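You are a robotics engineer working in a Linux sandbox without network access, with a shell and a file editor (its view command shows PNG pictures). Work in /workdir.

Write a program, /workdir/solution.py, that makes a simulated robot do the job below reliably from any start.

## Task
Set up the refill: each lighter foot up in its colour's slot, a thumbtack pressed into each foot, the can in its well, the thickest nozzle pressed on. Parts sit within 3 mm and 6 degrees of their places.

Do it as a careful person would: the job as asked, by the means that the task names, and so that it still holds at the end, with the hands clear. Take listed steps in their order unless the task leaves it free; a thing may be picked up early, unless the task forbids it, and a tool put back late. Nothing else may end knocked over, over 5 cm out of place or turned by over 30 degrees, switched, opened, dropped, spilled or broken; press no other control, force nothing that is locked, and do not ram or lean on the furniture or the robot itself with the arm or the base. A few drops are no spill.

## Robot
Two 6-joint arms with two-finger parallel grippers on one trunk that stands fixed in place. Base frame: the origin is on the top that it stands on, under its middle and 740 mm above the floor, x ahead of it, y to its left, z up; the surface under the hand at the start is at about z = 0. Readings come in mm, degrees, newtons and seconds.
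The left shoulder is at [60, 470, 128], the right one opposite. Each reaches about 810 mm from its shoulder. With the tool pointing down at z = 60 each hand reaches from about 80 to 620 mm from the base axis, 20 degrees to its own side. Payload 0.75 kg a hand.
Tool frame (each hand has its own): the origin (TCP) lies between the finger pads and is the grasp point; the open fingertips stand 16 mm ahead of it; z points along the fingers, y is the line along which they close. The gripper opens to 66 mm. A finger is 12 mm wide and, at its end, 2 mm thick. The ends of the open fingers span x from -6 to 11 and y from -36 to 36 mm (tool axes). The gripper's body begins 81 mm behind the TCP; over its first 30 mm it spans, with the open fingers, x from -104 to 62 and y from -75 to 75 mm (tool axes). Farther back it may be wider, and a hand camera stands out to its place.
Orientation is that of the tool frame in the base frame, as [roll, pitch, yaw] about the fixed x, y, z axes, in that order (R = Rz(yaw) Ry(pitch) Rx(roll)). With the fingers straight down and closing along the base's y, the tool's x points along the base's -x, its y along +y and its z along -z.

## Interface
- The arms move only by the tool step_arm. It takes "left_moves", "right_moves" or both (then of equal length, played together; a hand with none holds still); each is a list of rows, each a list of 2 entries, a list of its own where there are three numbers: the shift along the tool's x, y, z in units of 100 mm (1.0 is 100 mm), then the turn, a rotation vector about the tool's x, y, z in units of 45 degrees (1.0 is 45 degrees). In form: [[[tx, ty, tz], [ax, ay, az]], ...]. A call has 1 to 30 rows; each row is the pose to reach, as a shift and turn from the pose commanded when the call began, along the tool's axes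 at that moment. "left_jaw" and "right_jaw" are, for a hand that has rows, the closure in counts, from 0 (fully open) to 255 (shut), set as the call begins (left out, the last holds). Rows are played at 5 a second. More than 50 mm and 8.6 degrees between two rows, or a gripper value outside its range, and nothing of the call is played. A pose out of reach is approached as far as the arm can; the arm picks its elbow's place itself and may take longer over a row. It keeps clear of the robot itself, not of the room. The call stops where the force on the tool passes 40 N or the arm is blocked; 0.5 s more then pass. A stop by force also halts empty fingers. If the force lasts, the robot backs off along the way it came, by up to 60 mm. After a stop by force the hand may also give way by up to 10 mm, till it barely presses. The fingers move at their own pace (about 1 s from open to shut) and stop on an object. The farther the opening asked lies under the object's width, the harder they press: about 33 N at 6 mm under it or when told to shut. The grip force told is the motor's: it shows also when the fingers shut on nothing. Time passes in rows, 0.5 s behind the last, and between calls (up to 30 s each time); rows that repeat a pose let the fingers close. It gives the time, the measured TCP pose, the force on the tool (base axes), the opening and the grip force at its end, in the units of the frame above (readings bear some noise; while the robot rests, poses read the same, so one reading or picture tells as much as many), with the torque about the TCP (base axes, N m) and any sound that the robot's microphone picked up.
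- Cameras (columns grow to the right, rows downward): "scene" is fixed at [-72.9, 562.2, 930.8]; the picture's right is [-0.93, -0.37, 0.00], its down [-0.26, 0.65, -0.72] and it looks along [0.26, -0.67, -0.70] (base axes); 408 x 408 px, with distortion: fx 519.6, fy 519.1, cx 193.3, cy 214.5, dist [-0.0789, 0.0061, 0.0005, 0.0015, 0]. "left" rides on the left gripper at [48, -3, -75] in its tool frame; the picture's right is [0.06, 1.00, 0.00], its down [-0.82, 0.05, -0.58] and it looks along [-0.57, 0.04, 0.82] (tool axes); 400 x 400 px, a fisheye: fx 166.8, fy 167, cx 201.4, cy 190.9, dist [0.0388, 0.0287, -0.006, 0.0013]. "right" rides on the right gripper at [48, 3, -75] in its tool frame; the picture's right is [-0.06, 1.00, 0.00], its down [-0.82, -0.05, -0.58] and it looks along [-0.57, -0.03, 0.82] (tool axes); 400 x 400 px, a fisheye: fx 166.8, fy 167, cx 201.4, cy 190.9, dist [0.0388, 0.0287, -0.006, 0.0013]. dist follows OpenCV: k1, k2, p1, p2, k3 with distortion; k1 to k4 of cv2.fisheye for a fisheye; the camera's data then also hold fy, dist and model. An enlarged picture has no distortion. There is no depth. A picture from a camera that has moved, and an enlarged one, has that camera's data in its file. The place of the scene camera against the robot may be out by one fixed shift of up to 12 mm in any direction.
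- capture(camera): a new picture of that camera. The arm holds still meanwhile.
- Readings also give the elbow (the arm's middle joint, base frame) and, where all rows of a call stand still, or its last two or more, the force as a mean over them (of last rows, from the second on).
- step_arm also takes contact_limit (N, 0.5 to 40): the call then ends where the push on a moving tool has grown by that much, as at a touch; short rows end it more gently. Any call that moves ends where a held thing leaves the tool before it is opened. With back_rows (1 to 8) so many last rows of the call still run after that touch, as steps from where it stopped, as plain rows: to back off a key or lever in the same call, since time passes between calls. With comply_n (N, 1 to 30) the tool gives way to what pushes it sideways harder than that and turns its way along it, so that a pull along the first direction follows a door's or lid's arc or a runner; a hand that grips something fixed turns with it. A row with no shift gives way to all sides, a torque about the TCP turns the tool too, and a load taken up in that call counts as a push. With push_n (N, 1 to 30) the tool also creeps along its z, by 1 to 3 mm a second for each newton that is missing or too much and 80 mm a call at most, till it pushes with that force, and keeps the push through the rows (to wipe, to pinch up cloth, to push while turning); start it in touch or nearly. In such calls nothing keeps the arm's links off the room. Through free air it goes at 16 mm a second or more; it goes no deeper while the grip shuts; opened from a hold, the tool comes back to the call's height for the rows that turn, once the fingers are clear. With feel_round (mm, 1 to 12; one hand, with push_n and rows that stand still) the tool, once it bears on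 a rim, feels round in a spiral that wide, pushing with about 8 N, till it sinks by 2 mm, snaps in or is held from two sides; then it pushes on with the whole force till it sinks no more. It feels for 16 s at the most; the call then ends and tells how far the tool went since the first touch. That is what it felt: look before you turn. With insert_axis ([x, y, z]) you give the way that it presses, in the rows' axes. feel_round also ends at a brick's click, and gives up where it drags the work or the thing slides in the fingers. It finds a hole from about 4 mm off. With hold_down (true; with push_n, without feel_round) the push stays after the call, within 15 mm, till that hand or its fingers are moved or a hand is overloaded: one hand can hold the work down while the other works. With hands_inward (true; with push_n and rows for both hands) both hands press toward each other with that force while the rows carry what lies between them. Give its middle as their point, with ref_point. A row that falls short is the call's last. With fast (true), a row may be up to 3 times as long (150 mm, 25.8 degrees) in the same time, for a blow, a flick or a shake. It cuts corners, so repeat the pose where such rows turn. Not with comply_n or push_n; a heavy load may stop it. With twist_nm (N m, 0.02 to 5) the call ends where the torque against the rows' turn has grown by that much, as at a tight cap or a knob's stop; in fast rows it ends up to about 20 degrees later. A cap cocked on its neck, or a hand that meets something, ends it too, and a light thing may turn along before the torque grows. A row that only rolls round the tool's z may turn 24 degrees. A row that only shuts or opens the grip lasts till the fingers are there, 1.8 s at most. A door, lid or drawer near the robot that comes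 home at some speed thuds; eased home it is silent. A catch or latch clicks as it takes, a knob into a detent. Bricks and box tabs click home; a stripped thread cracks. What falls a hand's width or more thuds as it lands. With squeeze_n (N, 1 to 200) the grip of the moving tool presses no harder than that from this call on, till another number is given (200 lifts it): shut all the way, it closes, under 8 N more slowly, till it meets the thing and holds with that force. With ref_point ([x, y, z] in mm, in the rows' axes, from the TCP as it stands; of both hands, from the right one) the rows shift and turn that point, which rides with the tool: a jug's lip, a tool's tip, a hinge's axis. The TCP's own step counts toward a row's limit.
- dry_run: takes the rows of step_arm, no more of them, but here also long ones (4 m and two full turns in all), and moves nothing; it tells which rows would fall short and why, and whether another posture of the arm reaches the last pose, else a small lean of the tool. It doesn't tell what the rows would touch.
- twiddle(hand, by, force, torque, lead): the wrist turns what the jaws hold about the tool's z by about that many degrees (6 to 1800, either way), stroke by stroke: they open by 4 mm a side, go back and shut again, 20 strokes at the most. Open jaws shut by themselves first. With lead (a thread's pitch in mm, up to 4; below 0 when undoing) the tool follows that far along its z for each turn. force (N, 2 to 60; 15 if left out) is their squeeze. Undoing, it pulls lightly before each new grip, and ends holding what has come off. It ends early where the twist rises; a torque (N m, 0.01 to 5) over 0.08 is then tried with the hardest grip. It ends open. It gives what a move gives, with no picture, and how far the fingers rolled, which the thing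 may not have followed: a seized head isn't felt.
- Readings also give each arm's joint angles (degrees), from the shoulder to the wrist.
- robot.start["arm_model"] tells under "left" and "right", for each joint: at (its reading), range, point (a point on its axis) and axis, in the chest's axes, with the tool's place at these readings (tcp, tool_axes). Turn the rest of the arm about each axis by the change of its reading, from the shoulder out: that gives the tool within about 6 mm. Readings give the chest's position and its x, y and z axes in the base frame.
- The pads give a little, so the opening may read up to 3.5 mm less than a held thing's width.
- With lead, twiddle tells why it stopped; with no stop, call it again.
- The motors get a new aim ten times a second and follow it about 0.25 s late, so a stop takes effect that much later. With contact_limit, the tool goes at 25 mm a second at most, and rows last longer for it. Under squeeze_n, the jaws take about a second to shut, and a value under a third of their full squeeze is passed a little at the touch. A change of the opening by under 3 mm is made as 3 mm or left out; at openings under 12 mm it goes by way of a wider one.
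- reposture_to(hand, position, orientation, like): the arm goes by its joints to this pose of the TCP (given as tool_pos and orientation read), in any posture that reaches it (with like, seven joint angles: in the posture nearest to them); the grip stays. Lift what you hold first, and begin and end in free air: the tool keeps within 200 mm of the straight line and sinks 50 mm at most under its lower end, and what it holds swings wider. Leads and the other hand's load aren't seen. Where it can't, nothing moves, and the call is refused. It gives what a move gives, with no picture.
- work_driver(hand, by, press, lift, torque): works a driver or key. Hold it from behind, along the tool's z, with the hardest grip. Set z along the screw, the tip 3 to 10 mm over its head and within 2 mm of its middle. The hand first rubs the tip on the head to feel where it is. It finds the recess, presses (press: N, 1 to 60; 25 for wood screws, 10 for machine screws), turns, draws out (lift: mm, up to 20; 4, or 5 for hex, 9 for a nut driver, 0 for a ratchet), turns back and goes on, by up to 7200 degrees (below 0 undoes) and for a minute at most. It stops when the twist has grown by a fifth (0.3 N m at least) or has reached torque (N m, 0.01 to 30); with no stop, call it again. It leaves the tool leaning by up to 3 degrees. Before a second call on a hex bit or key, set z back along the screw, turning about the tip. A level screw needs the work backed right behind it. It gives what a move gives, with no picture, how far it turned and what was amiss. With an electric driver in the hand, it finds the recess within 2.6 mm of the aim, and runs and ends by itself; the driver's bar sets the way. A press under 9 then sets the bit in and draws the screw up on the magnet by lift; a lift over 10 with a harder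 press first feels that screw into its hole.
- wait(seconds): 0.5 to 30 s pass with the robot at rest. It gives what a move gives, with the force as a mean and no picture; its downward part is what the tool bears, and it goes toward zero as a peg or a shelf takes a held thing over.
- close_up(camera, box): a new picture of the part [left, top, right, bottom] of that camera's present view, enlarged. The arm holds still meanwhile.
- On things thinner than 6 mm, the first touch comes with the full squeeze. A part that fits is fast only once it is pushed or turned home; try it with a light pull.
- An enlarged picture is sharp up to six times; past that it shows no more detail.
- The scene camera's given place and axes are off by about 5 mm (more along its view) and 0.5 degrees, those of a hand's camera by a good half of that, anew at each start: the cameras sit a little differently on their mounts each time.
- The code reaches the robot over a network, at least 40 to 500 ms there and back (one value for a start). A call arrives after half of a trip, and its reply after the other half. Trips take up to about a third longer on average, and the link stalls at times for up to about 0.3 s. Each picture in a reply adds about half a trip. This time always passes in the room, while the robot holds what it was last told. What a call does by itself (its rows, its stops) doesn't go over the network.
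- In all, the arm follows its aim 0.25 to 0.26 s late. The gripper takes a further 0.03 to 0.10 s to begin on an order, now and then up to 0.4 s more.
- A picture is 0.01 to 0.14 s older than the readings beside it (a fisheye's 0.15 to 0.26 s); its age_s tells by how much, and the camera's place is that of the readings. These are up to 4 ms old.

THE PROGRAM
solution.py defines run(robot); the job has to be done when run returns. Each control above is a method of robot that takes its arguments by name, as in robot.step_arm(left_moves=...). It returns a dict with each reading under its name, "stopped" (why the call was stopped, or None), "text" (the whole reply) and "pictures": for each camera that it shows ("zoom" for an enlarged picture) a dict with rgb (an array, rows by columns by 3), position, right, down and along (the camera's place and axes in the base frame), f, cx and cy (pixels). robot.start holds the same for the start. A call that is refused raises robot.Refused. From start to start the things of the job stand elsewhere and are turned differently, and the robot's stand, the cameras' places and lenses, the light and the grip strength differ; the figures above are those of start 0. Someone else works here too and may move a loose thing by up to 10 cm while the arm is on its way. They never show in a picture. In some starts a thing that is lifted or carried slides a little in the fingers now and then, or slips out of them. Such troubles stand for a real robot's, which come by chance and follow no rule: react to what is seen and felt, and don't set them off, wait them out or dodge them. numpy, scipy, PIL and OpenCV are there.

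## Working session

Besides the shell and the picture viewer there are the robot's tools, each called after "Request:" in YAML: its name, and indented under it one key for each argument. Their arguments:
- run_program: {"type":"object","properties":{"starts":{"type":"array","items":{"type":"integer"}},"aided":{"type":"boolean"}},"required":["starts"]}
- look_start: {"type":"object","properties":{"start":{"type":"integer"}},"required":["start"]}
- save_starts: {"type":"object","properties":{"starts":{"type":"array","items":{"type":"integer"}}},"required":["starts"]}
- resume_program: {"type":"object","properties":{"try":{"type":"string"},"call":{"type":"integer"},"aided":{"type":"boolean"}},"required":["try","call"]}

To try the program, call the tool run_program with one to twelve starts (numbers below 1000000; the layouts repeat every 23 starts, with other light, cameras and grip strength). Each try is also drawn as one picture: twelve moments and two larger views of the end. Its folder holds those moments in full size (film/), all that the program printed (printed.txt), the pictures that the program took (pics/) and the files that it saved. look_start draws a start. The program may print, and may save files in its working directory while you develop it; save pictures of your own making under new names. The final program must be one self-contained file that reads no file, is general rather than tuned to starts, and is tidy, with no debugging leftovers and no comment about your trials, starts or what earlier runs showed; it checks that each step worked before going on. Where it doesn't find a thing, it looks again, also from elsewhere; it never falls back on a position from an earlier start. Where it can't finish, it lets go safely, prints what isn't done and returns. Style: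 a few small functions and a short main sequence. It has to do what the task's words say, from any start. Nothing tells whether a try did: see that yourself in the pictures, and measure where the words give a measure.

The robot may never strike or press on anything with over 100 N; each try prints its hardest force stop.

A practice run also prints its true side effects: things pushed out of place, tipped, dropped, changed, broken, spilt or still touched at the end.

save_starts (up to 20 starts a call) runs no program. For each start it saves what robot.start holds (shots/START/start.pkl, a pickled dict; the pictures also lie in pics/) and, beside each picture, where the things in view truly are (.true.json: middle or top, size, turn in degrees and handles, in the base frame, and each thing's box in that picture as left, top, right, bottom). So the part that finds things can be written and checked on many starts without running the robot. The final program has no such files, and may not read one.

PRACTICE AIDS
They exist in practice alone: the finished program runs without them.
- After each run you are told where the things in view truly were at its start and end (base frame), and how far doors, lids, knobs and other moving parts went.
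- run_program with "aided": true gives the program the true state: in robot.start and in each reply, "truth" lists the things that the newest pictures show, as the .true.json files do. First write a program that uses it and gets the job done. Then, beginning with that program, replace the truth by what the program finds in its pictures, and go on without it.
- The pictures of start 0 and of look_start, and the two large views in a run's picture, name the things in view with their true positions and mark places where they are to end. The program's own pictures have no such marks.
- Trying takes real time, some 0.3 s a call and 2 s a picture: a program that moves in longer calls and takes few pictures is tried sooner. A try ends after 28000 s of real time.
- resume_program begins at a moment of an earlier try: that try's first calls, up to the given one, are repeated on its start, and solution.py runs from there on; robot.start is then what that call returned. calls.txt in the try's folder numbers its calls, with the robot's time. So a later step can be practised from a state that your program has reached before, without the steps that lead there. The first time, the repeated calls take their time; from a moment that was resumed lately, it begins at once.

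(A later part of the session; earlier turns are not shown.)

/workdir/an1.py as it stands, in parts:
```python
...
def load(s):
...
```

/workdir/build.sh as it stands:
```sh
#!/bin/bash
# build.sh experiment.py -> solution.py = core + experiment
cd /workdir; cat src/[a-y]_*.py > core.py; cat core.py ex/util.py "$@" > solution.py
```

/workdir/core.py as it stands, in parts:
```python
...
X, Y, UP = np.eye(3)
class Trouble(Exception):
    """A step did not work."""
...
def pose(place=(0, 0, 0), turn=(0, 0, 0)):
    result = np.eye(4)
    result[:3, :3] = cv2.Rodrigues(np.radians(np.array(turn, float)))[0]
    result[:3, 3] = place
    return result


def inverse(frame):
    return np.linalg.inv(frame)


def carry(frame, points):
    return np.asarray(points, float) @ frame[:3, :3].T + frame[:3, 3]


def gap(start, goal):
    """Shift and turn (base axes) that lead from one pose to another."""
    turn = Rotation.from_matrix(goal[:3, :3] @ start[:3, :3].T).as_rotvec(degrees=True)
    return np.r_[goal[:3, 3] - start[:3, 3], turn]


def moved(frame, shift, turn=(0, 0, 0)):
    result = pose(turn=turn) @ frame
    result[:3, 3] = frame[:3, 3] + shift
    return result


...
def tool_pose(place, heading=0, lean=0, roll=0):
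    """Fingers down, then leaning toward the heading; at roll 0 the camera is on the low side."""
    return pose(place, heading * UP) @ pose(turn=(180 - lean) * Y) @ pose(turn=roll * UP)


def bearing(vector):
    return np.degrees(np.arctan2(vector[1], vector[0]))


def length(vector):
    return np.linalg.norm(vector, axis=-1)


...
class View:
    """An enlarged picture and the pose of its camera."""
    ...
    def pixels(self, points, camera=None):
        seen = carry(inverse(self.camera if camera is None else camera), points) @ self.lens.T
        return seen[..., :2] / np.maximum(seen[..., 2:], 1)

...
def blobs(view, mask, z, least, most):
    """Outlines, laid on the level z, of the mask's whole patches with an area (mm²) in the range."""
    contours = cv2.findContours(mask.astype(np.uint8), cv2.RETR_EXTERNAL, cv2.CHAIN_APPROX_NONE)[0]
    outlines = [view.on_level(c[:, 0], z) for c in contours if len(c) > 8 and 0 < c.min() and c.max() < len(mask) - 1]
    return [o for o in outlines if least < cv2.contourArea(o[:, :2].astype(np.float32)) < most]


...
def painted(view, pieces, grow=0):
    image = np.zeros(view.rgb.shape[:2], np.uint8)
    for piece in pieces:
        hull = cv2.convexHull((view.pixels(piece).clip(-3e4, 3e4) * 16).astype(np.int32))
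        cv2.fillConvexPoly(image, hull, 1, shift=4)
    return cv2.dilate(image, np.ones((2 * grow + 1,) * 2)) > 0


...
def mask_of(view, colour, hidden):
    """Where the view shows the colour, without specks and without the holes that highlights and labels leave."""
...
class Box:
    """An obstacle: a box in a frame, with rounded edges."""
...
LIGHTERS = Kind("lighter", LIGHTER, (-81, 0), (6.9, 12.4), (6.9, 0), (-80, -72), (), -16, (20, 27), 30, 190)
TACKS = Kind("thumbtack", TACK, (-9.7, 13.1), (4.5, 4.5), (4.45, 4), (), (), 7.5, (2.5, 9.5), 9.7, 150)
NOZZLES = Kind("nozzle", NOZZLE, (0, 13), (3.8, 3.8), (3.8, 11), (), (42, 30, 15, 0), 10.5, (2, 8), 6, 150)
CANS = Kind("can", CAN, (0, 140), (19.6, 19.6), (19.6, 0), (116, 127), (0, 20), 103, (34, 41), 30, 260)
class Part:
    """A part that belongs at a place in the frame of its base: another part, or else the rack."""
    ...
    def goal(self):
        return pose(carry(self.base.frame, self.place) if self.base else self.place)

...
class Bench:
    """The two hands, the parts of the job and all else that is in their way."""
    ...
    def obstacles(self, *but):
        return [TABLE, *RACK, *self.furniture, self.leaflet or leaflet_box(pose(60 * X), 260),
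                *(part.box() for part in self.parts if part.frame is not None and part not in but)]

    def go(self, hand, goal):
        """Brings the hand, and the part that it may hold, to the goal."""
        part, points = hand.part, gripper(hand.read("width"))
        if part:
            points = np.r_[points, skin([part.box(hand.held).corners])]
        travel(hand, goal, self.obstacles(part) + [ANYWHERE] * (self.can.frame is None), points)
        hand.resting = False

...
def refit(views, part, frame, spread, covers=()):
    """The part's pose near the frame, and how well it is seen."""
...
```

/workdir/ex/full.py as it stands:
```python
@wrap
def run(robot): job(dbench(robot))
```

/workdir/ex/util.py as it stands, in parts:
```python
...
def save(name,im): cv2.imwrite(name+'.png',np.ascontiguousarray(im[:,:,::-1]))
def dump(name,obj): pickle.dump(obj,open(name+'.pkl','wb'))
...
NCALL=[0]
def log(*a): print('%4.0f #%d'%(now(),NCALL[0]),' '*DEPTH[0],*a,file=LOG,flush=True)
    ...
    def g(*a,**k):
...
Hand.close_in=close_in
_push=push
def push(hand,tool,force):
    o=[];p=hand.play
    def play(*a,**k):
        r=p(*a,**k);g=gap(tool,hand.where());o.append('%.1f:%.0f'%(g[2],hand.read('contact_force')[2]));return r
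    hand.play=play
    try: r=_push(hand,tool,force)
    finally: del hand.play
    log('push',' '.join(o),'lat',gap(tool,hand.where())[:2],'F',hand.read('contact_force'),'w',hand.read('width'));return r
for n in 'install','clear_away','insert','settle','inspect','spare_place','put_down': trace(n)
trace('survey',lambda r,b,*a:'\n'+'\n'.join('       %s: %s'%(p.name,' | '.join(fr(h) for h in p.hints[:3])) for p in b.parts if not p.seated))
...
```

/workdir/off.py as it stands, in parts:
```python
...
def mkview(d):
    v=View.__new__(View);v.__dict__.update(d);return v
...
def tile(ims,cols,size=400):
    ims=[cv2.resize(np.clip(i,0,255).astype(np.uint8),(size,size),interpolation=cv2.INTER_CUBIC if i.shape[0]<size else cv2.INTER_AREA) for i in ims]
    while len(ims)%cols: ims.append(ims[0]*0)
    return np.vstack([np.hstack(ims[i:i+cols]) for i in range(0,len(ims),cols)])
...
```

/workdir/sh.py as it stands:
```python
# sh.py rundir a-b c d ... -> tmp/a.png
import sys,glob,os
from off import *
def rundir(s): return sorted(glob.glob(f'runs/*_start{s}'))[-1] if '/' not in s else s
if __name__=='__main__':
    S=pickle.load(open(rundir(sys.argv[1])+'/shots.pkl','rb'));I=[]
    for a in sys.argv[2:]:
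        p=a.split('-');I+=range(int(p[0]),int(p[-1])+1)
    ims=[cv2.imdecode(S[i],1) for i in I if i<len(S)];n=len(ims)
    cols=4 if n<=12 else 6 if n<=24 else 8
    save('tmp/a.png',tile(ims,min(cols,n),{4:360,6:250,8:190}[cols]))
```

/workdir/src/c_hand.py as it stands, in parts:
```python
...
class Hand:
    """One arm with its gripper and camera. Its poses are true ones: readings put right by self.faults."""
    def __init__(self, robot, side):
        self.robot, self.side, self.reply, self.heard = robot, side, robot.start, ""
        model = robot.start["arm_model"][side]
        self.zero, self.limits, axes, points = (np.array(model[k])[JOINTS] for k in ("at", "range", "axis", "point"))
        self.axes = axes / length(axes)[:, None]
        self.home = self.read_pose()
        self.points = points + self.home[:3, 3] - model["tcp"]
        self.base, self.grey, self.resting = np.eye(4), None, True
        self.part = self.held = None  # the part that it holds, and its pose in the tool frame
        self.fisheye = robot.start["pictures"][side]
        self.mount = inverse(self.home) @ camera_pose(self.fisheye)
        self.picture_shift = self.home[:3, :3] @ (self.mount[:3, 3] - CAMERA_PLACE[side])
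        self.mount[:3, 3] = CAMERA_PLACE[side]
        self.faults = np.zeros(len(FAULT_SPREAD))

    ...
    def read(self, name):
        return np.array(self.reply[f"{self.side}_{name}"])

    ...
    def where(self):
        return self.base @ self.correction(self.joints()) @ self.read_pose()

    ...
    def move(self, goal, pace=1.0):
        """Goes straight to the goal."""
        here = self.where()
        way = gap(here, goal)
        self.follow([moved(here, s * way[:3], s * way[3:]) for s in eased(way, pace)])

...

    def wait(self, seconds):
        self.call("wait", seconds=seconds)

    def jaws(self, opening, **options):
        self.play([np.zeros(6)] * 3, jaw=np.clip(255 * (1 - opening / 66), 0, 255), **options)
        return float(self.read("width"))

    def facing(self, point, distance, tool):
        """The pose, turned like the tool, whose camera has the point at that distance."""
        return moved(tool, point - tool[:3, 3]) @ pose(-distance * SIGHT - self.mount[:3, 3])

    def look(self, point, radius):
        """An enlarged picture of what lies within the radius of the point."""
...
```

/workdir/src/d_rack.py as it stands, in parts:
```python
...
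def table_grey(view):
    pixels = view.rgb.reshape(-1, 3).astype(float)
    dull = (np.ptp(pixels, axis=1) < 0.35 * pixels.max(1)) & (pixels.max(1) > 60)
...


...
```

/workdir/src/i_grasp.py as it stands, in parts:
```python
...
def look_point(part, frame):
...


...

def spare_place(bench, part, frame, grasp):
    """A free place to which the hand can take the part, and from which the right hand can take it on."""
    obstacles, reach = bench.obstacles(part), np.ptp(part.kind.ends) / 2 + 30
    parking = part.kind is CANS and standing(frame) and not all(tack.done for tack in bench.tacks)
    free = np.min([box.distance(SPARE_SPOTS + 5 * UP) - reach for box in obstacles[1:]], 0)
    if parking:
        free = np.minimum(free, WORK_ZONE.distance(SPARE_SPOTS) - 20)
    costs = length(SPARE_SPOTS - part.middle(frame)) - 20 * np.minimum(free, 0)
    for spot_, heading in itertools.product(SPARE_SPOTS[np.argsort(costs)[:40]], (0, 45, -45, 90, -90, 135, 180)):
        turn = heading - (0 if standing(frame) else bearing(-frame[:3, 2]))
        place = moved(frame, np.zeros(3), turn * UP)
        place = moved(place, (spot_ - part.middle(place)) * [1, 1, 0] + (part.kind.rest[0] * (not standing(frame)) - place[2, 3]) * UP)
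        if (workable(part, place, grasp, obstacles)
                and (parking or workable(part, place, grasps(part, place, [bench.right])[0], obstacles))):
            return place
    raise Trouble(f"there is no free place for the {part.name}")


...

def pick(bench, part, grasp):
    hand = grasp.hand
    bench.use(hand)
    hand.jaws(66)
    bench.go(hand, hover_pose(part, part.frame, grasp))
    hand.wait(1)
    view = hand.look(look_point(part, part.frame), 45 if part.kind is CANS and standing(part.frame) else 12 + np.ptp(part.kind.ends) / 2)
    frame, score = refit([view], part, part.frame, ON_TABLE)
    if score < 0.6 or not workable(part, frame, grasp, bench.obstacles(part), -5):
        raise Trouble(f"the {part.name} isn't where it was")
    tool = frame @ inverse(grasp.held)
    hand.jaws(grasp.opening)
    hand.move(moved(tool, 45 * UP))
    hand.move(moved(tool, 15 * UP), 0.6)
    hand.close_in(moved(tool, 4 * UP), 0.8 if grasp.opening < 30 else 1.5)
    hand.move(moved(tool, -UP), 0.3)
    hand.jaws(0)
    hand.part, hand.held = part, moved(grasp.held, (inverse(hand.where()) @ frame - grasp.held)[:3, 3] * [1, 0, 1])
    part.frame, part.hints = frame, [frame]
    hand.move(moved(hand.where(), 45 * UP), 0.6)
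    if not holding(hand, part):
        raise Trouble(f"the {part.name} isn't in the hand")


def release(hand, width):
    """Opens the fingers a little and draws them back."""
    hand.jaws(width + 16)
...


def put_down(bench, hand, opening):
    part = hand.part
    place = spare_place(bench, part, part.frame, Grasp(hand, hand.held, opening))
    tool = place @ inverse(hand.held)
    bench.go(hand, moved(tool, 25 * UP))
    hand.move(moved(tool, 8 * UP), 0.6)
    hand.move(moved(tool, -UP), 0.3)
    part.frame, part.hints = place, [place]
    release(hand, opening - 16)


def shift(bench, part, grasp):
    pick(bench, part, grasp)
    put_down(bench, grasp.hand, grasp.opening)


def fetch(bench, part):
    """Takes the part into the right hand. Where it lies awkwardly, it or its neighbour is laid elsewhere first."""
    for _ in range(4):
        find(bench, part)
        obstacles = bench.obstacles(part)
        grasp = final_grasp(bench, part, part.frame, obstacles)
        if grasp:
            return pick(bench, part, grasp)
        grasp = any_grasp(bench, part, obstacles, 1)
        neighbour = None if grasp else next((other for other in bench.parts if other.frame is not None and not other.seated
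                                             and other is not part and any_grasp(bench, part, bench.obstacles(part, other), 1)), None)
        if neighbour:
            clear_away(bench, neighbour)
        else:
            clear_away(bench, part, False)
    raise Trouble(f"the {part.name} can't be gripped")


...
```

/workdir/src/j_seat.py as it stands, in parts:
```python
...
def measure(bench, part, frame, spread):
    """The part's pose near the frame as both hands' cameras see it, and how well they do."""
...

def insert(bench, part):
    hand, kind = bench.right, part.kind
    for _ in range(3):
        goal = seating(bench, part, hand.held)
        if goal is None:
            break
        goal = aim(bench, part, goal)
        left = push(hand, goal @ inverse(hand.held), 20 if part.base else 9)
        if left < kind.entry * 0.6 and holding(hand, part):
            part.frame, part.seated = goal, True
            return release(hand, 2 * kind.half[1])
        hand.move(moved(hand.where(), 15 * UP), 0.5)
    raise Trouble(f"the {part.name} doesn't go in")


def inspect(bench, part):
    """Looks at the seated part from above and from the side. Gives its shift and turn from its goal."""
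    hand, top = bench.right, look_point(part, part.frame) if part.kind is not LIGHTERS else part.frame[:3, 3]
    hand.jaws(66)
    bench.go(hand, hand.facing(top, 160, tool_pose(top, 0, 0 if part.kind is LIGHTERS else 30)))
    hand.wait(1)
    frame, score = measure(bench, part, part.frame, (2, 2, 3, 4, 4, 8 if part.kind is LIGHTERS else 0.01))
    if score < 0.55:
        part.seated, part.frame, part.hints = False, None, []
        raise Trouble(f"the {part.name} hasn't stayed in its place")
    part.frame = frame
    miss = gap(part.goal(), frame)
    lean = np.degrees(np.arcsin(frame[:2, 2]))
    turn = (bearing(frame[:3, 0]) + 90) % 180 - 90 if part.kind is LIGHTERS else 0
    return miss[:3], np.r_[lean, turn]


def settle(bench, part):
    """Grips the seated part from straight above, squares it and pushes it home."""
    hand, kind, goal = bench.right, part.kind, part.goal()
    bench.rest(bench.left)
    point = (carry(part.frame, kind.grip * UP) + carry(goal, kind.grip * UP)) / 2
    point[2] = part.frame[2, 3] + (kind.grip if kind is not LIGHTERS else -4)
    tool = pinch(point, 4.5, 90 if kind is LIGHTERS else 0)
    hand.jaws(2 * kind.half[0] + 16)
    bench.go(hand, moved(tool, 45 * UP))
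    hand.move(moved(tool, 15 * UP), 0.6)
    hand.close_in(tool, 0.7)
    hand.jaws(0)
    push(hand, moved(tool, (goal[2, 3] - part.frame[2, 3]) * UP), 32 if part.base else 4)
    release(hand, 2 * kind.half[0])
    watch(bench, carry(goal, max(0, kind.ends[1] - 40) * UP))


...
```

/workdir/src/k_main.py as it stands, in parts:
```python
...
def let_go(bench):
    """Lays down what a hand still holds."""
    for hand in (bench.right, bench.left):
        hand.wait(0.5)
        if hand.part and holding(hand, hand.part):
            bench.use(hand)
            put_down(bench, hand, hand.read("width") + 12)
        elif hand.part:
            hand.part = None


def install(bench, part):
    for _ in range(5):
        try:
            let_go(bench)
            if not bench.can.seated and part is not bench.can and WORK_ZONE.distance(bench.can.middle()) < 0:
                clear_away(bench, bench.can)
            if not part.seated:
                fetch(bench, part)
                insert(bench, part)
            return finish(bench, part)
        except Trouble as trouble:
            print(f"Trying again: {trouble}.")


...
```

```bash
cd /workdir; cut -c1-210 runs/026_start1/log.txt | head -130; python sh.py 1 0-47
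```

```text
   0 #0  survey 0 0 0 0
  96 #66   spot@0 ['[66.6 12.9  0. ] tilt[0. 0.] yaw0 0.72']
 102 #71   refit@1 blue can [69.1 13.7  0. ] tilt[-0.  0.] yaw1 0.94 moved [ 2.5  0.7  0.  -0.  -0.   0.9]
 102 #71   = None 
       purple lighter: [ -74.7 -232.2    6.9] down84
       yellow lighter: [-174.  -231.7    6.9] down65
       red lighter: [  64.2 -304.1    6.9] down87
       green thumbtack on the purple lighter: [-142.7  120.6    4.4] down-179 | [-87.9 157.5   4.4] down-35 | [  84.  -176.8    4.5] down16
       green thumbtack on the yellow lighter: [-87.9 157.5   4.4] down-35 | [  84.  -176.8    4.5] down16
       green thumbtack on the red lighter: [  84.  -176.8    4.5] down16
       blue can: [69.1 13.7  0. ] tilt[-0.  0.] yaw1
       black nozzle on the blue can: [ -74.5 -337.4    0. ] tilt[0. 0.] yaw0 | [ 11.4 -60.2   9.8] down-20 | [-103.2 -123.6    3.8] down2
 102 #71  install purple lighter
 109 #73   clear_away blue can
 114 #78    spot@2 ['[67.7 12.9  0. ] tilt[ 0. -0.] yaw0 0.74']
 120 #83    refit@3 blue can [69.1 13.8  0. ] tilt[0. 0.] yaw1 0.96 moved [ 1.5  0.9  0.  -0.   0.   0.9]
 120 #83    pick blue can <right open54>
 126 #88     refit@4 blue can [69.3 13.7  0. ] tilt[ 0. -0.] yaw2 0.96 moved [ 0.1 -0.   0.   0.   0.   0.9]
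 145 #95     close_in 4 [-0.1 -0.8 -0.3] [-0.  -0.1 -0.2]
 149 #98     = None [ 72.  14. 113.] head1 lean0 roll180 w37.6
 149 #98    put_down right 54.20
 149 #98     spare_place blue can [69.3 13.7  0. ] tilt[ 0. -0.] yaw2 <right open54>
 149 #98      = [-240.   20.    0.] tilt[ 0. -0.] yaw2 
 170 #111   spot@5 ['[ -73.6 -232.4    6.9] down84 0.97']
 170 #111   pick purple lighter <right open40>
 179 #116    refit@6 purple lighter [ -72.4 -231.6    6.9] down84 0.98 moved [ 1.2  0.7  0.   0.   0.  -0.1]
 194 #122    close_in 3 [-0.  -0.5 -0.2] [-0.1  0.2  0. ]
 198 #125    = None [ -71. -223.   14.] head84 lean40 roll180 w24.0
 198 #125   insert purple lighter
 221 #136    refit@7 purple lighter [  4.6  -6.4 134.4] tilt[-0.   0.8] yaw1 0.89 moved [-0.7 -0.1  0.9 -0.5  0.2  0. ]
 236 #140    close_in 4 [-0.5  0.7  0.1] [-0.2  0.2 -0. ]
 236 #142    refit@9 purple lighter [  5.5 -10.9 119.6] tilt[0. 0.] yaw0 0.90 moved [-0.7  0.  -0.3 -0.2  0.2 -0. ]
 247 #154    push 29.2:2 24.4:4 17.1:2 13.5:3 9.1:3 4.3:4 1.9:3 1.0:4 -0.1:6 -0.2:8 -0.2:10 -0.3:12 lat [0.2 0.3] F [-2.9 -5.6 11.8] w 24.0
 250 #156   inspect purple lighter
 259 #163    refit@11 purple lighter [ 6.3 -9.3 88.2] tilt[ 1.4 -0.7] yaw0 0.90 moved [0.3 0.7 1.2 0.7 1.4 0.2]
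 259 #163    = [0.3 0.7 1.2] [ 1.4 -0.7  0.2] 
 259 #163  install yellow lighter
 278 #173   spot@13 ['[-173.4 -232.7    6.9] down65 0.99']
 278 #173   clear_away yellow lighter False
 278 #173    pick yellow lighter <right open40>
 286 #178     refit@14 yellow lighter [-173.  -232.5    6.9] down65 0.99 moved [ 0.5  0.2  0.   0.  -0.  -0. ]
 296 #183     close_in 2 [-0.2  0.2 -0. ] [-0.  -0.3  0. ]
 300 #186     = None [-164. -214.   17.] head-115 lean10 roll180 w24.0
 300 #186    put_down right 39.80
 300 #186     spare_place yellow lighter [-173.  -232.5    6.9] down65 <right open40>
 300 #186      = [-148.6 -171.4    6.9] down-45 
 322 #199   spot@15 ['[-148.  -169.5    6.9] down-44 0.99']
 322 #199   pick yellow lighter <right open40>
 338 #206    refit@16 yellow lighter [-147.3 -169.5    6.9] down-44 0.98 moved [ 0.7  0.  -0.   0.   0.  -0.1]
 353 #212    close_in 3 [0.  0.9 0.2] [-0.   0.4 -0.1]
 357 #215    = None [-141. -175.   14.] head-44 lean40 roll180 w24.0
 357 #215   insert yellow lighter
 381 #226    refit@17 yellow lighter [  5.6  48.1 138. ] tilt[-0.3 -1.1] yaw1 0.93 moved [-0.3  0.   0.1  0.4  0.3 -0. ]
 387 #228    close_in 2 [-0.3  0.3 -0.1] [ 0.2  0.2 -0.1]
 387 #230    refit@19 yellow lighter [  6.1  39.5 119.8] tilt[0.1 0.1] yaw0 0.94 moved [-0.  -0.4 -0.3  0.1  0.3 -0. ]
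 401 #245    push 28.4:3 23.3:4 22.5:8 22.3:12 18.0:2 6.7:4 3.9:3 3.0:4 0.9:4 -0.3:4 -0.6:7 -0.6:8 -0.7:11 -0.6:11 -0.6:12 lat [ 0.3 -0. ] F [ 0.  -4.6 12.4] w 24.0
 404 #247   inspect yellow lighter
 412 #254    refit@21 yellow lighter [ 5.9 39.6 87.9] tilt[ 1.  -0.4] yaw0 0.93 moved [-0.1 -0.4  0.9  0.4  1.   0.2]
 412 #254    = [-0.1 -0.4  0.9] [ 1.  -0.4  0.2] 
 412 #254  install red lighter
 432 #264   spot@23 ['[  64.4 -304.3    6.9] down87 0.91']
 432 #264   pick red lighter <right open40>
 441 #269    refit@24 red lighter [  65.5 -303.3    6.9] down87 0.97 moved [ 1.2  1.   0.   0.  -0.  -0.1]
 455 #275    close_in 3 [ 0.9 -0.6  1.3] [ 0.1 -0.3 -0.3]
 459 #278    = None [  66. -295.   14.] head87 lean40 roll180 w24.0
 459 #278   insert red lighter
 482 #289    refit@25 red lighter [  4.   88.  132.8] tilt[-0.7  1.1] yaw1 0.85 moved [-0.4 -0.2  1.2 -0.2 -0.  -0. ]
 492 #292    close_in 3 [-0.4 -0.6 -0.9] [-0.2 -0.2  0.2]
 492 #294    refit@27 red lighter [  6.5  90.3 120. ] tilt[-0.1  0.2] yaw-0 0.87 moved [-0.2 -0.1 -0.8 -0.4 -0.3 -0. ]
 496 #298    push 28.0:3 22.9:3 21.7:8 21.5:12 lat [0.5 0.6] F [-4.2 -4.7 12.3] w 24.0
 505 #308    refit@29 red lighter [  7.6  91.9 141.3] tilt[-1.3 -1.3] yaw-0 0.86 moved [-0.   0.   0.5 -0.  -0.8  0. ]
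 520 #312    close_in 4 [ 0.5 -0.4 -0.4] [-0.2 -0.1 -0.3]
 520 #314    refit@31 red lighter [  5.3  90.2 119.9] tilt[-0.  -0.2] yaw0 0.88 moved [-0.4  0.1 -0.5  0.  -0.1 -0. ]
 524 #318    push 28.7:3 23.2:2 22.5:11 22.3:12 lat [0.2 1.1] F [-3.7 -5.2 12.4] w 24.0
 533 #328    refit@33 red lighter [  6.9  91.  139.3] tilt[-1.8 -1.6] yaw-0 0.86 moved [-0.2 -0.1  0.3  0.2 -1.3  0. ]
 544 #331    close_in 3 [-0.7  0.4  0. ] [ 0.1  0.  -0.2]
 544 #333    refit@35 red lighter [  6.5  89.6 119.7] tilt[-0.7 -0.2] yaw0 0.87 moved [-0.1 -0.2 -0.3  0.3 -0.7  0. ]
 558 #336    close_in 3 [ 0.5 -0.1  0.6] [-0.  -0.1 -0.4]
 558 #338    refit@37 red lighter [  5.7  89.9 119.2] tilt[ 0.3 -0. ] yaw0 0.88 moved [ 0.1 -0.1 -0.2 -0.   0.2 -0. ]
 562 #342    push 28.6:3 23.4:3 21.7:6 21.4:12 lat [0.5 0.1] F [-3.8 -6.7 11.9] w 23.6
 563 #343    !! the red lighter doesn't go in
 573 #347   put_down right 35.60
 573 #347    spare_place red lighter [  65.5 -303.3    6.9] down87 <right open36>
 573 #347     !! there is no free place for the red lighter
 576 #348   put_down right 35.60
 576 #348    spare_place red lighter [  65.5 -303.3    6.9] down87 <right open36>
 576 #348     !! there is no free place for the red lighter
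 578 #349   put_down right 35.60
 578 #349    spare_place red lighter [  65.5 -303.3    6.9] down87 <right open36>
 578 #349     !! there is no free place for the red lighter
 581 #350   put_down right 35.60
 581 #350    spare_place red lighter [  65.5 -303.3    6.9] down87 <right open36>
 581 #350     !! there is no free place for the red lighter
 581 #350  install green thumbtack on the purple lighter
 584 #351   put_down right 35.60
 584 #351    spare_place red lighter [  65.5 -303.3    6.9] down87 <right open36>
 584 #351     !! there is no free place for the red lighter
 586 #352   put_down right 35.60
 586 #352    spare_place red lighter [  65.5 -303.3    6.9] down87 <right open36>
 586 #352     !! there is no free place for the red lighter
 589 #353   put_down right 35.60
 589 #353    spare_place red lighter [  65.5 -303.3    6.9] down87 <right open36>
 589 #353     !! there is no free place for the red lighter
 592 #354   put_down right 35.60
 592 #354    spare_place red lighter [  65.5 -303.3    6.9] down87 <right open36>
 592 #354     !! there is no free place for the red lighter
 595 #355   put_down right 35.60
 595 #355    spare_place red lighter [  65.5 -303.3    6.9] down87 <right open36>
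 595 #355     !! there is no free place for the red lighter
 595 #355  install green thumbtack on the yellow lighter
 597 #356   put_down right 35.60
 597 #356    spare_place red lighter [  65.5 -303.3    6.9] down87 <right open36>
 597 #356     !! there is no free place for the red lighter
 600 #357   put_down right 35.60
 600 #357    spare_place red lighter [  65.5 -303.3    6.9] down87 <right open36>
 600 #357     !! there is no free place for the red lighter
 602 #358   put_down right 35.60
 602 #358    spare_place red lighter [  65.5 -303.3    6.9] down87 <right open36>
 602 #358     !! there is no free place for the red lighter
 605 #359   put_down right 35.60
 605 #359    spare_place red lighter [  65.5 -303.3    6.9] down87 <right open36>
 605 #359     !! there is no free place for the red lighter
 608 #360   put_down right 35.60
 608 #360    spare_place red lighter [  65.5 -303.3    6.9] down87 <right open36>
 608 #360     !! there is no free place for the red lighter
 608 #360  install blue can
 611 #361   put_down right 35.60
 611 #361    spare_place red lighter [  65.5 -303.3    6.9] down87 <right open36>
 611 #361     !! there is no free place for the red lighter
 614 #362   put_down right 35.60
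```

View /workdir/tmp/a.png

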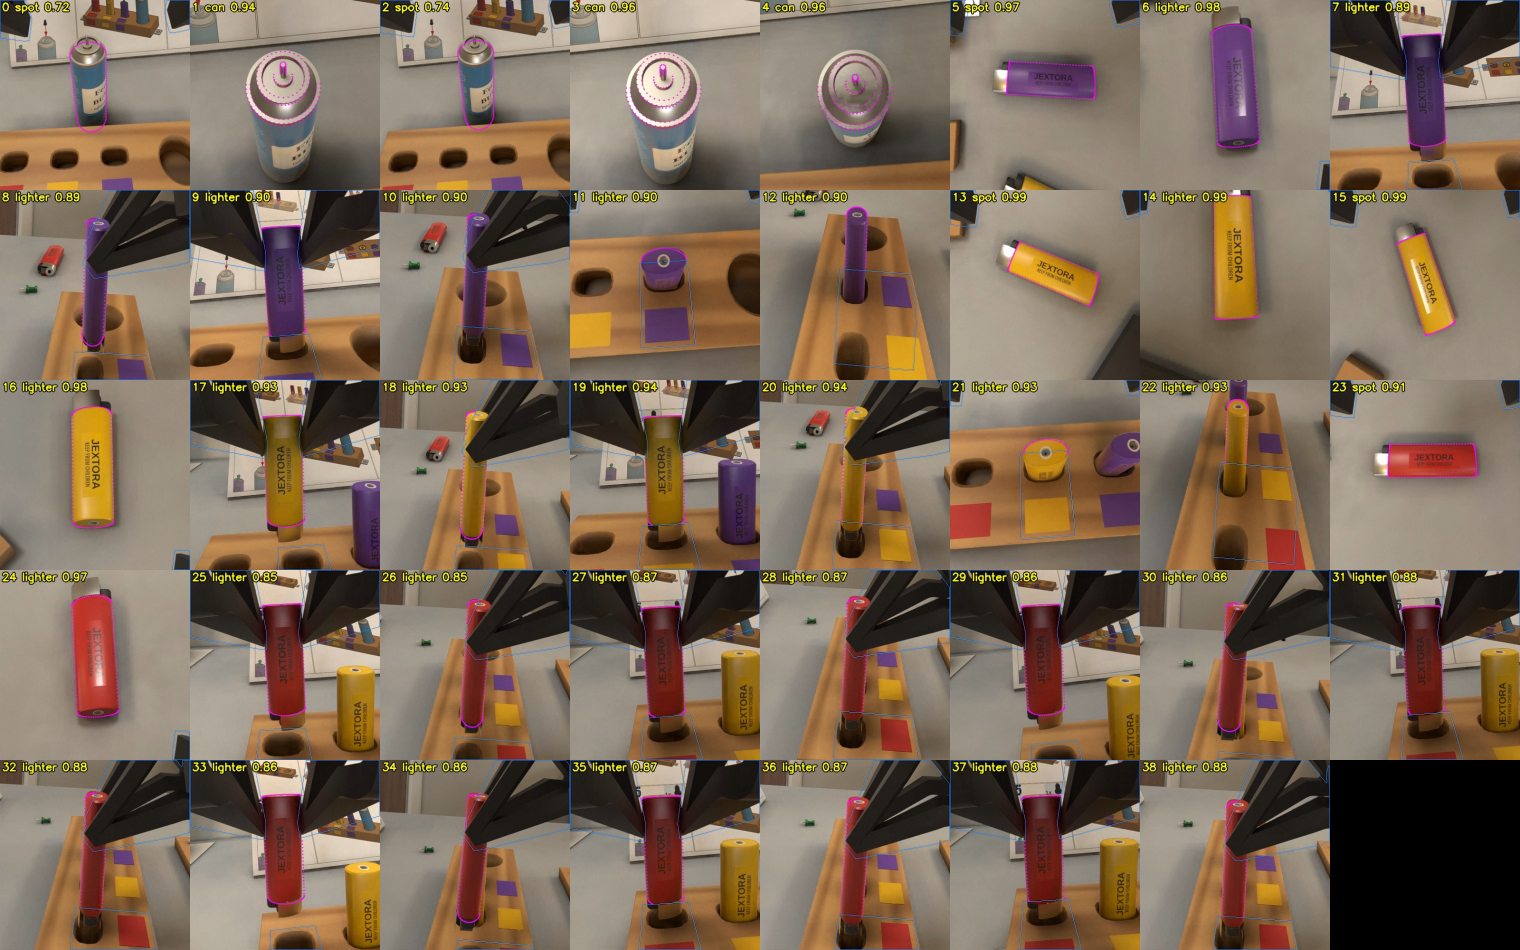

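```bash
cd /workdir; rm -f tmp/a.png; cat > an6.py <<'E'
from sh import *
K={k.name:k for k in (LIGHTERS,TACKS,NOZZLES,CANS)}
def recs(s): return {r[0]:r for r in pickle.load(open(rundir(s)+'/views.pkl','rb'))}
E
cat > an5.py <<'E'
from an6 import *
R=recs('1');ims=[]
for i in (7,9,11,17,19,21,25,27,31,37):
    _,V,k,c,frame,spread,cov,F,sc=R[i];V=[mkview(d) for d in V];p=Part(K[k],c,0)
    o=[]
    for y0 in (-6,0,6):
        F2,s2=refit(V,p,F@pose(turn=y0*UP),(3,1.5,3,3,12,20),cov);o.append('%.1f %.3f'%(bearing(F2[:3,0]),s2))
    print(i,o)
for i,j in ((11,0),(21,0),(37,1),(37,0),(19,1),(21,1)):
    r=R[i];v=mkview(r[1][j]);c=v.pixels(carry(r[7],[0,0,-8 if (i,j)!=(37,0) else -72])).astype(int);im=np.clip(v.rgb*1.5,0,255).astype(np.uint8)
    if v.camera[2,1]>0: im=im[::-1,::-1];c=399-c
    x,y=np.clip(c-70,0,260);ims.append(im[y:y+140,x:x+140])
save('tmp/a.png',tile(ims,3,480))
E
python an5.py; sed -n 296,300p runs/026_start1/calls.txt; wc -l runs/026_start1/calls.txt
```

```text
7 ['-5.3 0.892', '1.4 0.905', '6.9 0.900']
9 ['-5.9 0.896', '0.1 0.899', '6.2 0.899']
11 ['-5.4 0.882', '0.2 0.903', '6.2 0.899']
17 ['-4.9 0.926', '0.7 0.932', '5.9 0.931']
19 ['-6.0 0.940', '0.6 0.943', '5.4 0.944']
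21 ['-5.1 0.909', '0.7 0.926', '6.0 0.930']
25 ['-4.9 0.851', '0.3 0.857', '6.7 0.853']
27 ['-6.2 0.871', '0.1 0.879', '7.0 0.880']
31 ['-6.3 0.877', '0.2 0.881', '6.5 0.880']
37 ['-5.4 0.874', '0.3 0.879', '6.8 0.880']
296 494.2 s step_arm
297 495.1 s step_arm
298 496.1 s step_arm
299 497.2 s step_arm
300 498.5 s step_arm
366 runs/026_start1/calls.txt
```

View /workdir/tmp/a.png

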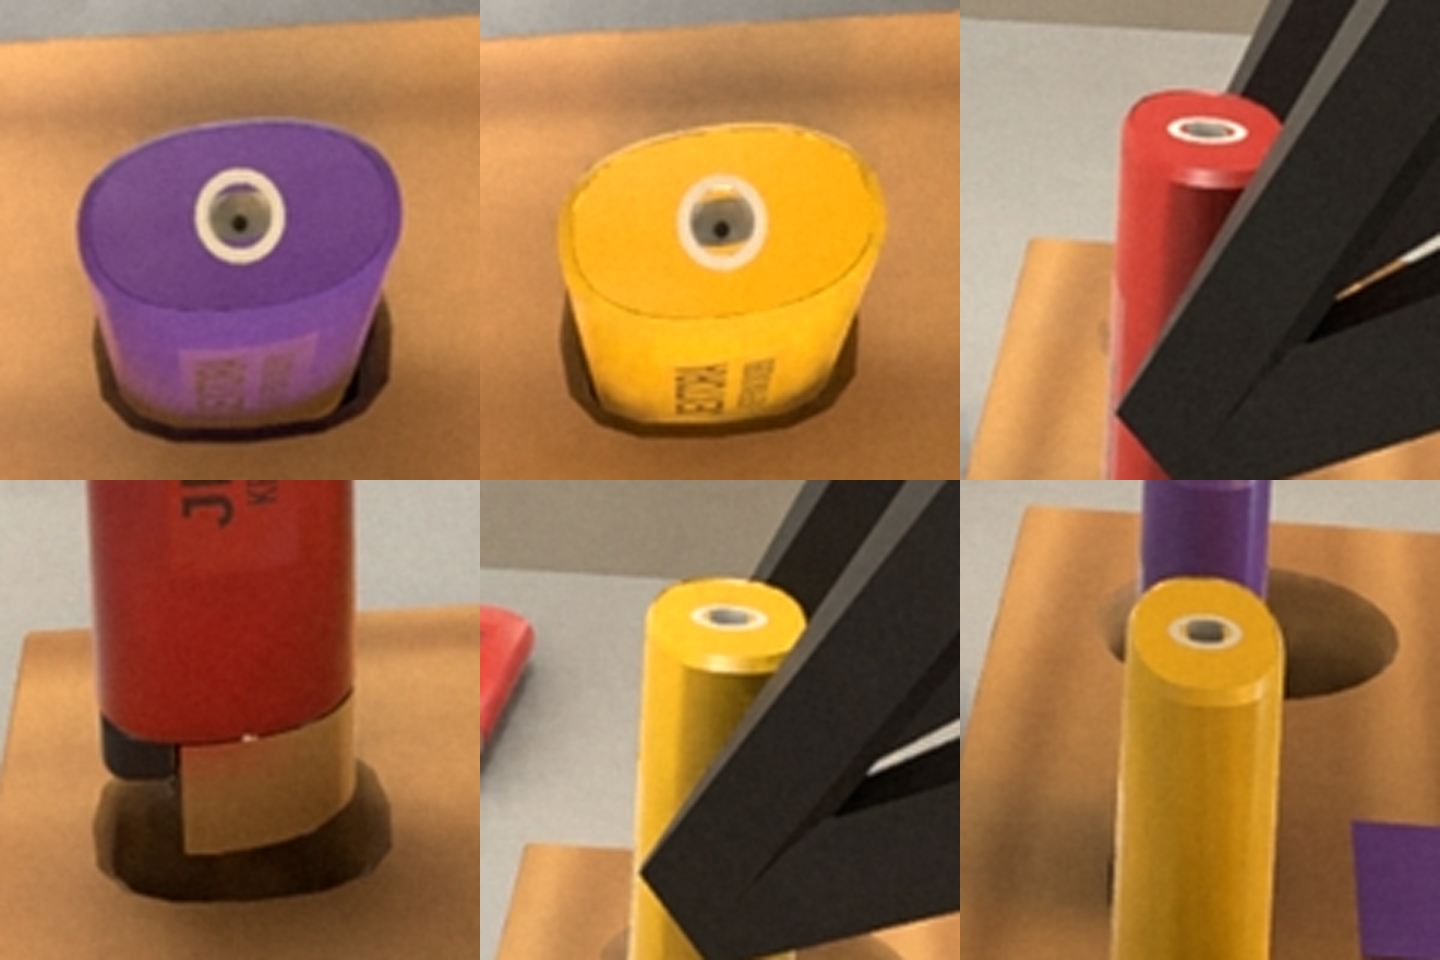

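```bash
cd /workdir; cat >> ex/util.py <<'E'
def cached(robot,start):
    b=B[0]=Bench.__new__(Bench);S=pickle.load(open(f'/workdir/shots/{start}/start.pkl','rb'))
    class R: start=S
    b.__init__(R);key='_'.join(str(x) for x in S['pictures']['right']['position'])
    for h in (b.right,b.left):
        h.faults,h.base=pickle.load(open(f'/workdir/cache/{h.side}_{key}.pkl','rb'));h.grey=table_grey(View(S['pictures'][h.side],np.eye(4)));h.robot=robot;h.wait(.5)
    return b
E
cat > ex/e10.py <<'E'
@wrap
def run(robot):
    b=cached(robot,1);h=b.right;a=h.where()
    r=h.play([np.zeros(6)]*5,push_n=10,feel_round=3,insert_axis=(-UP@a[:3,:3]).tolist())
    print(h.reply['text'][:600]);print(gap(a,h.where()),h.read('contact_force'),h.reply['time_s'])
    h.wait(1);print(gap(a,h.where()),h.read('contact_force'))
    h.jaws(42);h.move(moved(h.where(),20*(UP-a[:3,2])))
E
./build.sh ex/e10.py
```

```text
(no output)
```

Request:
resume_program:
  try: "026_start1"
  call: 298

```text
start 1: the program ran to its end; ended at 521 s after 6 calls; force stops 0; side effects: none; picture: runs/027_start1/film.png
truly, at the start (base frame, mm): empty lighter middle [199.0, -361.0, 7.0], turned -25.0 degrees; empty lighter middle [286.0, -357.0, 7.0], turned -6.0 degrees; empty lighter middle [422.0, -429.0, 7.0], turned -3.0 degrees; small gas can middle [424.0, -152.0, 70.0], turned -13.0 degrees; thumbtack middle [266.0, -7.0, 4.0], turned -141.0 degrees; thumbtack middle [213.0, -46.0, 4.0], turned -86.0 degrees; burner tube middle [335.0, 295.0, 104.0], turned -90.0 degrees; wind shield middle [335.0, 295.0, 109.0], turned -90.0 degrees; scrap tray middle [265.0, 455.0, 9.0], turned -90.0 degrees; bench burner middle [335.0, 295.0, 38.0], turned -90.0 degrees; burner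 leaflet middle [614.0, 325.0, 133.0], turned -90.0 degrees; thin adapter nozzle middle [245.0, -270.0, 20.0], turned -90.0 degrees; refill leaflet middle [613.0, -229.0, 133.0], turned -87.0 degrees; middling adapter nozzle middle [245.0, -190.0, 20.0], turned -90.0 degrees; sooty jet middle [295.0, 165.0, 21.0], turned -90.0 degrees; new jet middle [255.0, 165.0, 21.0], turned -90.0 degrees
truly, at the end (base frame, mm): empty lighter middle [361.0, -125.0, 47.0], turned 93.0 degrees; empty lighter middle [361.0, -174.0, 47.0], turned 93.0 degrees; empty lighter middle [361.0, -75.0, 47.0], turned 94.0 degrees; small gas can middle [113.0, -145.0, 70.0], turned -13.0 degrees; thumbtack middle [266.0, -7.0, 4.0], turned -141.0 degrees; sooty jet middle [295.0, 165.0, 21.0], turned -90.0 degrees; new jet middle [255.0, 165.0, 21.0], turned -90.0 degrees; burner tube middle [335.0, 295.0, 104.0], turned -90.0 degrees; wind shield middle [335.0, 295.0, 109.0], turned -90.0 degrees; bench burner middle [335.0, 295.0, 38.0], turned -90.0 degrees; refill leaflet middle [613.0, -229.0, 133.0], turned -87.0 degrees; burner leaflet middle [614.0, 325.0, 133.0], turned -90.0 degrees
time_s: 516.4
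left_tool_pos: [361.5, 32.7, 168.6]
left_orientation: [178.4, 51.7, 86.6]
left_contact_force: [-1.3, 0.1, 0.6]
left_mean force: [-1.0, 0.83, 0.82]
left_torque: [0.03, -0.02, 0.01]
left_width: 66.0
left_gripper_force: 0.0
left_joint angles: [42.6, 15.0, 0.0, 96.5, 56.7, 44.8, -83.7]
left_elbow: [160.1, 378.0, 402.0]
right_tool_pos: [336.0, -71.1, 67.6]
right_orientation: [176.6, 48.4, 177.9]
right_contact_force: [7.8, -2.3, 7.5]
right_mean force: [1.93, -1.46, 9.56]
right_torque: [0.02, -0.28, 0.12]
right_width: 24.0
right_gripper_force: 33.2
right_joint angles: [72.1, 23.2, 0.0, 
[ -1.5  -1.1 -23.    1.1  -1.1  -2.5] [ 7.8 -2.3  7.5] 516.4
[ -1.4  -1.3 -23.    1.2  -1.1  -2.5] [ 8.8 -1.8  7.3]
```

```bash
cd /workdir; tail -1 runs/026_start1/log.txt; cat > ed.py <<'E'
def sub(f,a,b,n=1):
    f='/workdir/'+(f if '/' in f else 'src/'+f);s=open(f).read();assert a in s,(f,a);open(f,'w').write(s.replace(a,b,n))
def cut(f,a,b,new):
    f='/workdir/'+(f if '/' in f else 'src/'+f);s=open(f).read();i=s.index(a);j=s.index(b,i+1) if b else len(s);open(f,'w').write(s[:i]+new+s[j:])
E
python - <<'E'
from ed import *
sub('c_hand.py','self.part = self.held = None  # the part that it holds, and its pose in the tool frame','self.part = self.grasp = self.held = None  # the part that it holds, how it took it, its pose in the tool frame')
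sub('c_hand.py','''    def wait(self''','''    def push(self, goal, force):
        """Goes down to the goal and beyond, till it meets the force or something snaps home. Gives the way left."""
        self.heard, rest = "", np.clip(self.read("contact_force")[2], 0, 5)
        for _ in range(30):
            way = gap(self.where(), goal) * 0.5
            way[2] = np.clip(way[2], -5, -1.5)
            stopped = self.play([way / 2, way])
            if stopped or self.heard or self.read("contact_force")[2] - rest > force or gap(self.where(), goal)[2] > 4:
                break
        return -gap(self.where(), goal)[2]

    def feel_in(self, goal, force):
        """Feels round for the way in, pushing down with the force. Gives the way left to the goal."""
        self.play([np.zeros(6)] * 5, push_n=force, feel_round=3, insert_axis=(-self.where()[2, :3]).tolist())
        return -gap(self.where(), goal)[2]

    def wait(self''')
cut('j_seat.py','def push(','def insert(','')
sub('j_seat.py','''        left = push(hand, goal @ inverse(hand.held), 20 if part.base else 9)
''','''        tool, force = goal @ inverse(hand.held), 20 if part.base else 9
        left = hand.push(tool, force)
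        if left > 4 and not part.base:
            left = hand.feel_in(tool, force)
''')
sub('j_seat.py','push(hand, moved(','hand.push(moved(')
cut('j_seat.py','def inspect(','def settle(','''def foot_turn(hand, part):
    """How far a seated lighter is turned in its slot, by the long axis of its foot as seen from straight above."""
    foot = part.frame[:3, 3]
    view = hand.look(foot, 22)
    outlines = blobs(view, mask_of(view, part.colour, painted(view, view.fingers)), foot[2], 200, 360)
    for outline in outlines:
        moments = cv2.moments(outline[:, :2].astype(np.float32))
        if length(outline.mean(0) - foot) < 4:
            return bearing([moments["mu02"] - moments["mu20"], -2 * moments["mu11"]]) / 2
    return 90


def inspect(bench, part):
    """Looks at the seated part from above and from the side. Gives its shift and turn from its goal."""
    hand, lighter = bench.right, part.kind is LIGHTERS
    top = part.frame[:3, 3] if lighter else look_point(part, part.frame)
    hand.jaws(66)
    bench.go(hand, hand.facing(top, 160, tool_pose(top, 0, -11.5 if lighter else 30)))
    hand.wait(1)
    frame, score = measure(bench, part, part.frame, (2, 2, 3, 4, 4, 0))
    if score < 0.55:
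        part.seated, part.frame, part.hints = False, None, []
        raise Trouble(f"the {part.name} hasn't stayed in its place")
    part.frame = frame
    return frame[:3, 3] - part.goal()[:3, 3], np.r_[np.degrees(np.arcsin(frame[:2, 2])), foot_turn(hand, part) if lighter else 0]


''')
cut('i_grasp.py','def put_down(','def fetch(','''def put_down(bench, hand):
    part, grasp = hand.part, hand.grasp
    place = spare_place(bench, part, grasp)
    tool = place @ inverse(grasp.held)
    bench.go(hand, moved(tool, 30 * UP))
    hand.move(moved(tool, 10 * UP), 0.6)
    hand.push(tool, 3)
    part.frame, part.hints = place, [place]
    release(hand, grasp.opening - 16)


''')
sub('i_grasp.py','def spare_place(bench, part, frame, grasp):','def spare_place(bench, part, grasp):')
sub('i_grasp.py','    obstacles, reach = bench.obstacles(part), np.ptp','    frame, obstacles, reach = part.frame, bench.obstacles(part), np.ptp')
sub('i_grasp.py','    shift(bench, part, grasp)\n','    pick(bench, part, grasp)\n    put_down(bench, grasp.hand)\n')
sub('i_grasp.py','    hand.part, hand.held = part, moved(','    hand.part, hand.grasp = part, grasp\n    hand.held = moved(')
sub('k_main.py','put_down(bench, hand, hand.read("width") + 12)','put_down(bench, hand)')
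sub('k_main.py','print(f"Trying again: {trouble}.")','log(f"Trying again: {trouble}.")')
sub('k_main.py','''            install(bench, part)
''','''            install(bench, part)
''')
cut('ex/util.py','_push=push','for n in','''_push=Hand.push
def push(hand,tool,force):
    o=[];p=hand.play
    def play(*a,**k):
        r=p(*a,**k);g=gap(tool,hand.where());o.append('%.1f:%.0f'%(g[2],hand.read('contact_force')[2]));return r
    hand.play=play
    try: r=_push(hand,tool,force)
    finally: del hand.play
    log('push',' '.join(o),'lat',gap(tool,hand.where())[:2],'F',hand.read('contact_force'),'w',hand.read('width'));return r
Hand.push=push
_feel=Hand.feel_in
def feel_in(hand,tool,force):
    r=_feel(hand,tool,force);log('feel',gap(tool,hand.where()),hand.read('contact_force'));return r
Hand.feel_in=feel_in
''')
sub('ex/util.py',"'spare_place','put_down'","'spare_place'")
E
cat >> ex/util.py <<'E'
# snapshots for resume_program: state at the start of each install
import copyreg
def state(b):
    P=b.parts;ix=lambda p:None if p is None else P.index(p)
    return dict(parts=[(p.frame,list(p.hints),p.seated,p.done) for p in P],boxes=[dict(x.__dict__) for x in b.furniture+[b.leaflet]],
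      hands=[{k:v for k,v in h.__dict__.items() if k not in('robot','reply','part','grasp','fisheye')}|{'fisheye':{k:v for k,v in h.fisheye.items() if k!='rgb'}} for h in(b.right,b.left)])
STATES={}
_install=install
def install(b,part):
    STATES[NCALL[0]]=(b.parts.index(part),state(b));dump('states',STATES);return _install(b,part)
def restore(robot,run,call):
    i,S=pickle.load(open(f'/workdir/runs/{run}/states.pkl','rb'))[call]
    class R: start=pickle.load(open('/workdir/shots/0/start.pkl','rb'))
    b=B[0]=Bench(R);NCALL[0]=call
    for p,d in zip(b.parts,S['parts']): p.frame,p.hints,p.seated,p.done=d
    X_=[]
    for d in S['boxes']: x=Box.__new__(Box);x.__dict__.update(d);X_.append(x)
    b.furniture,b.leaflet=X_[:-1],X_[-1]
    for h,d in zip((b.right,b.left),S['hands']): h.__dict__.update(d);h.robot=robot
    for h in (b.right,b.left): h.wait(.5)
    return b,i
E
./build.sh ex/full.py
```

```text
 625 #366  end real 485 cpu 55
```

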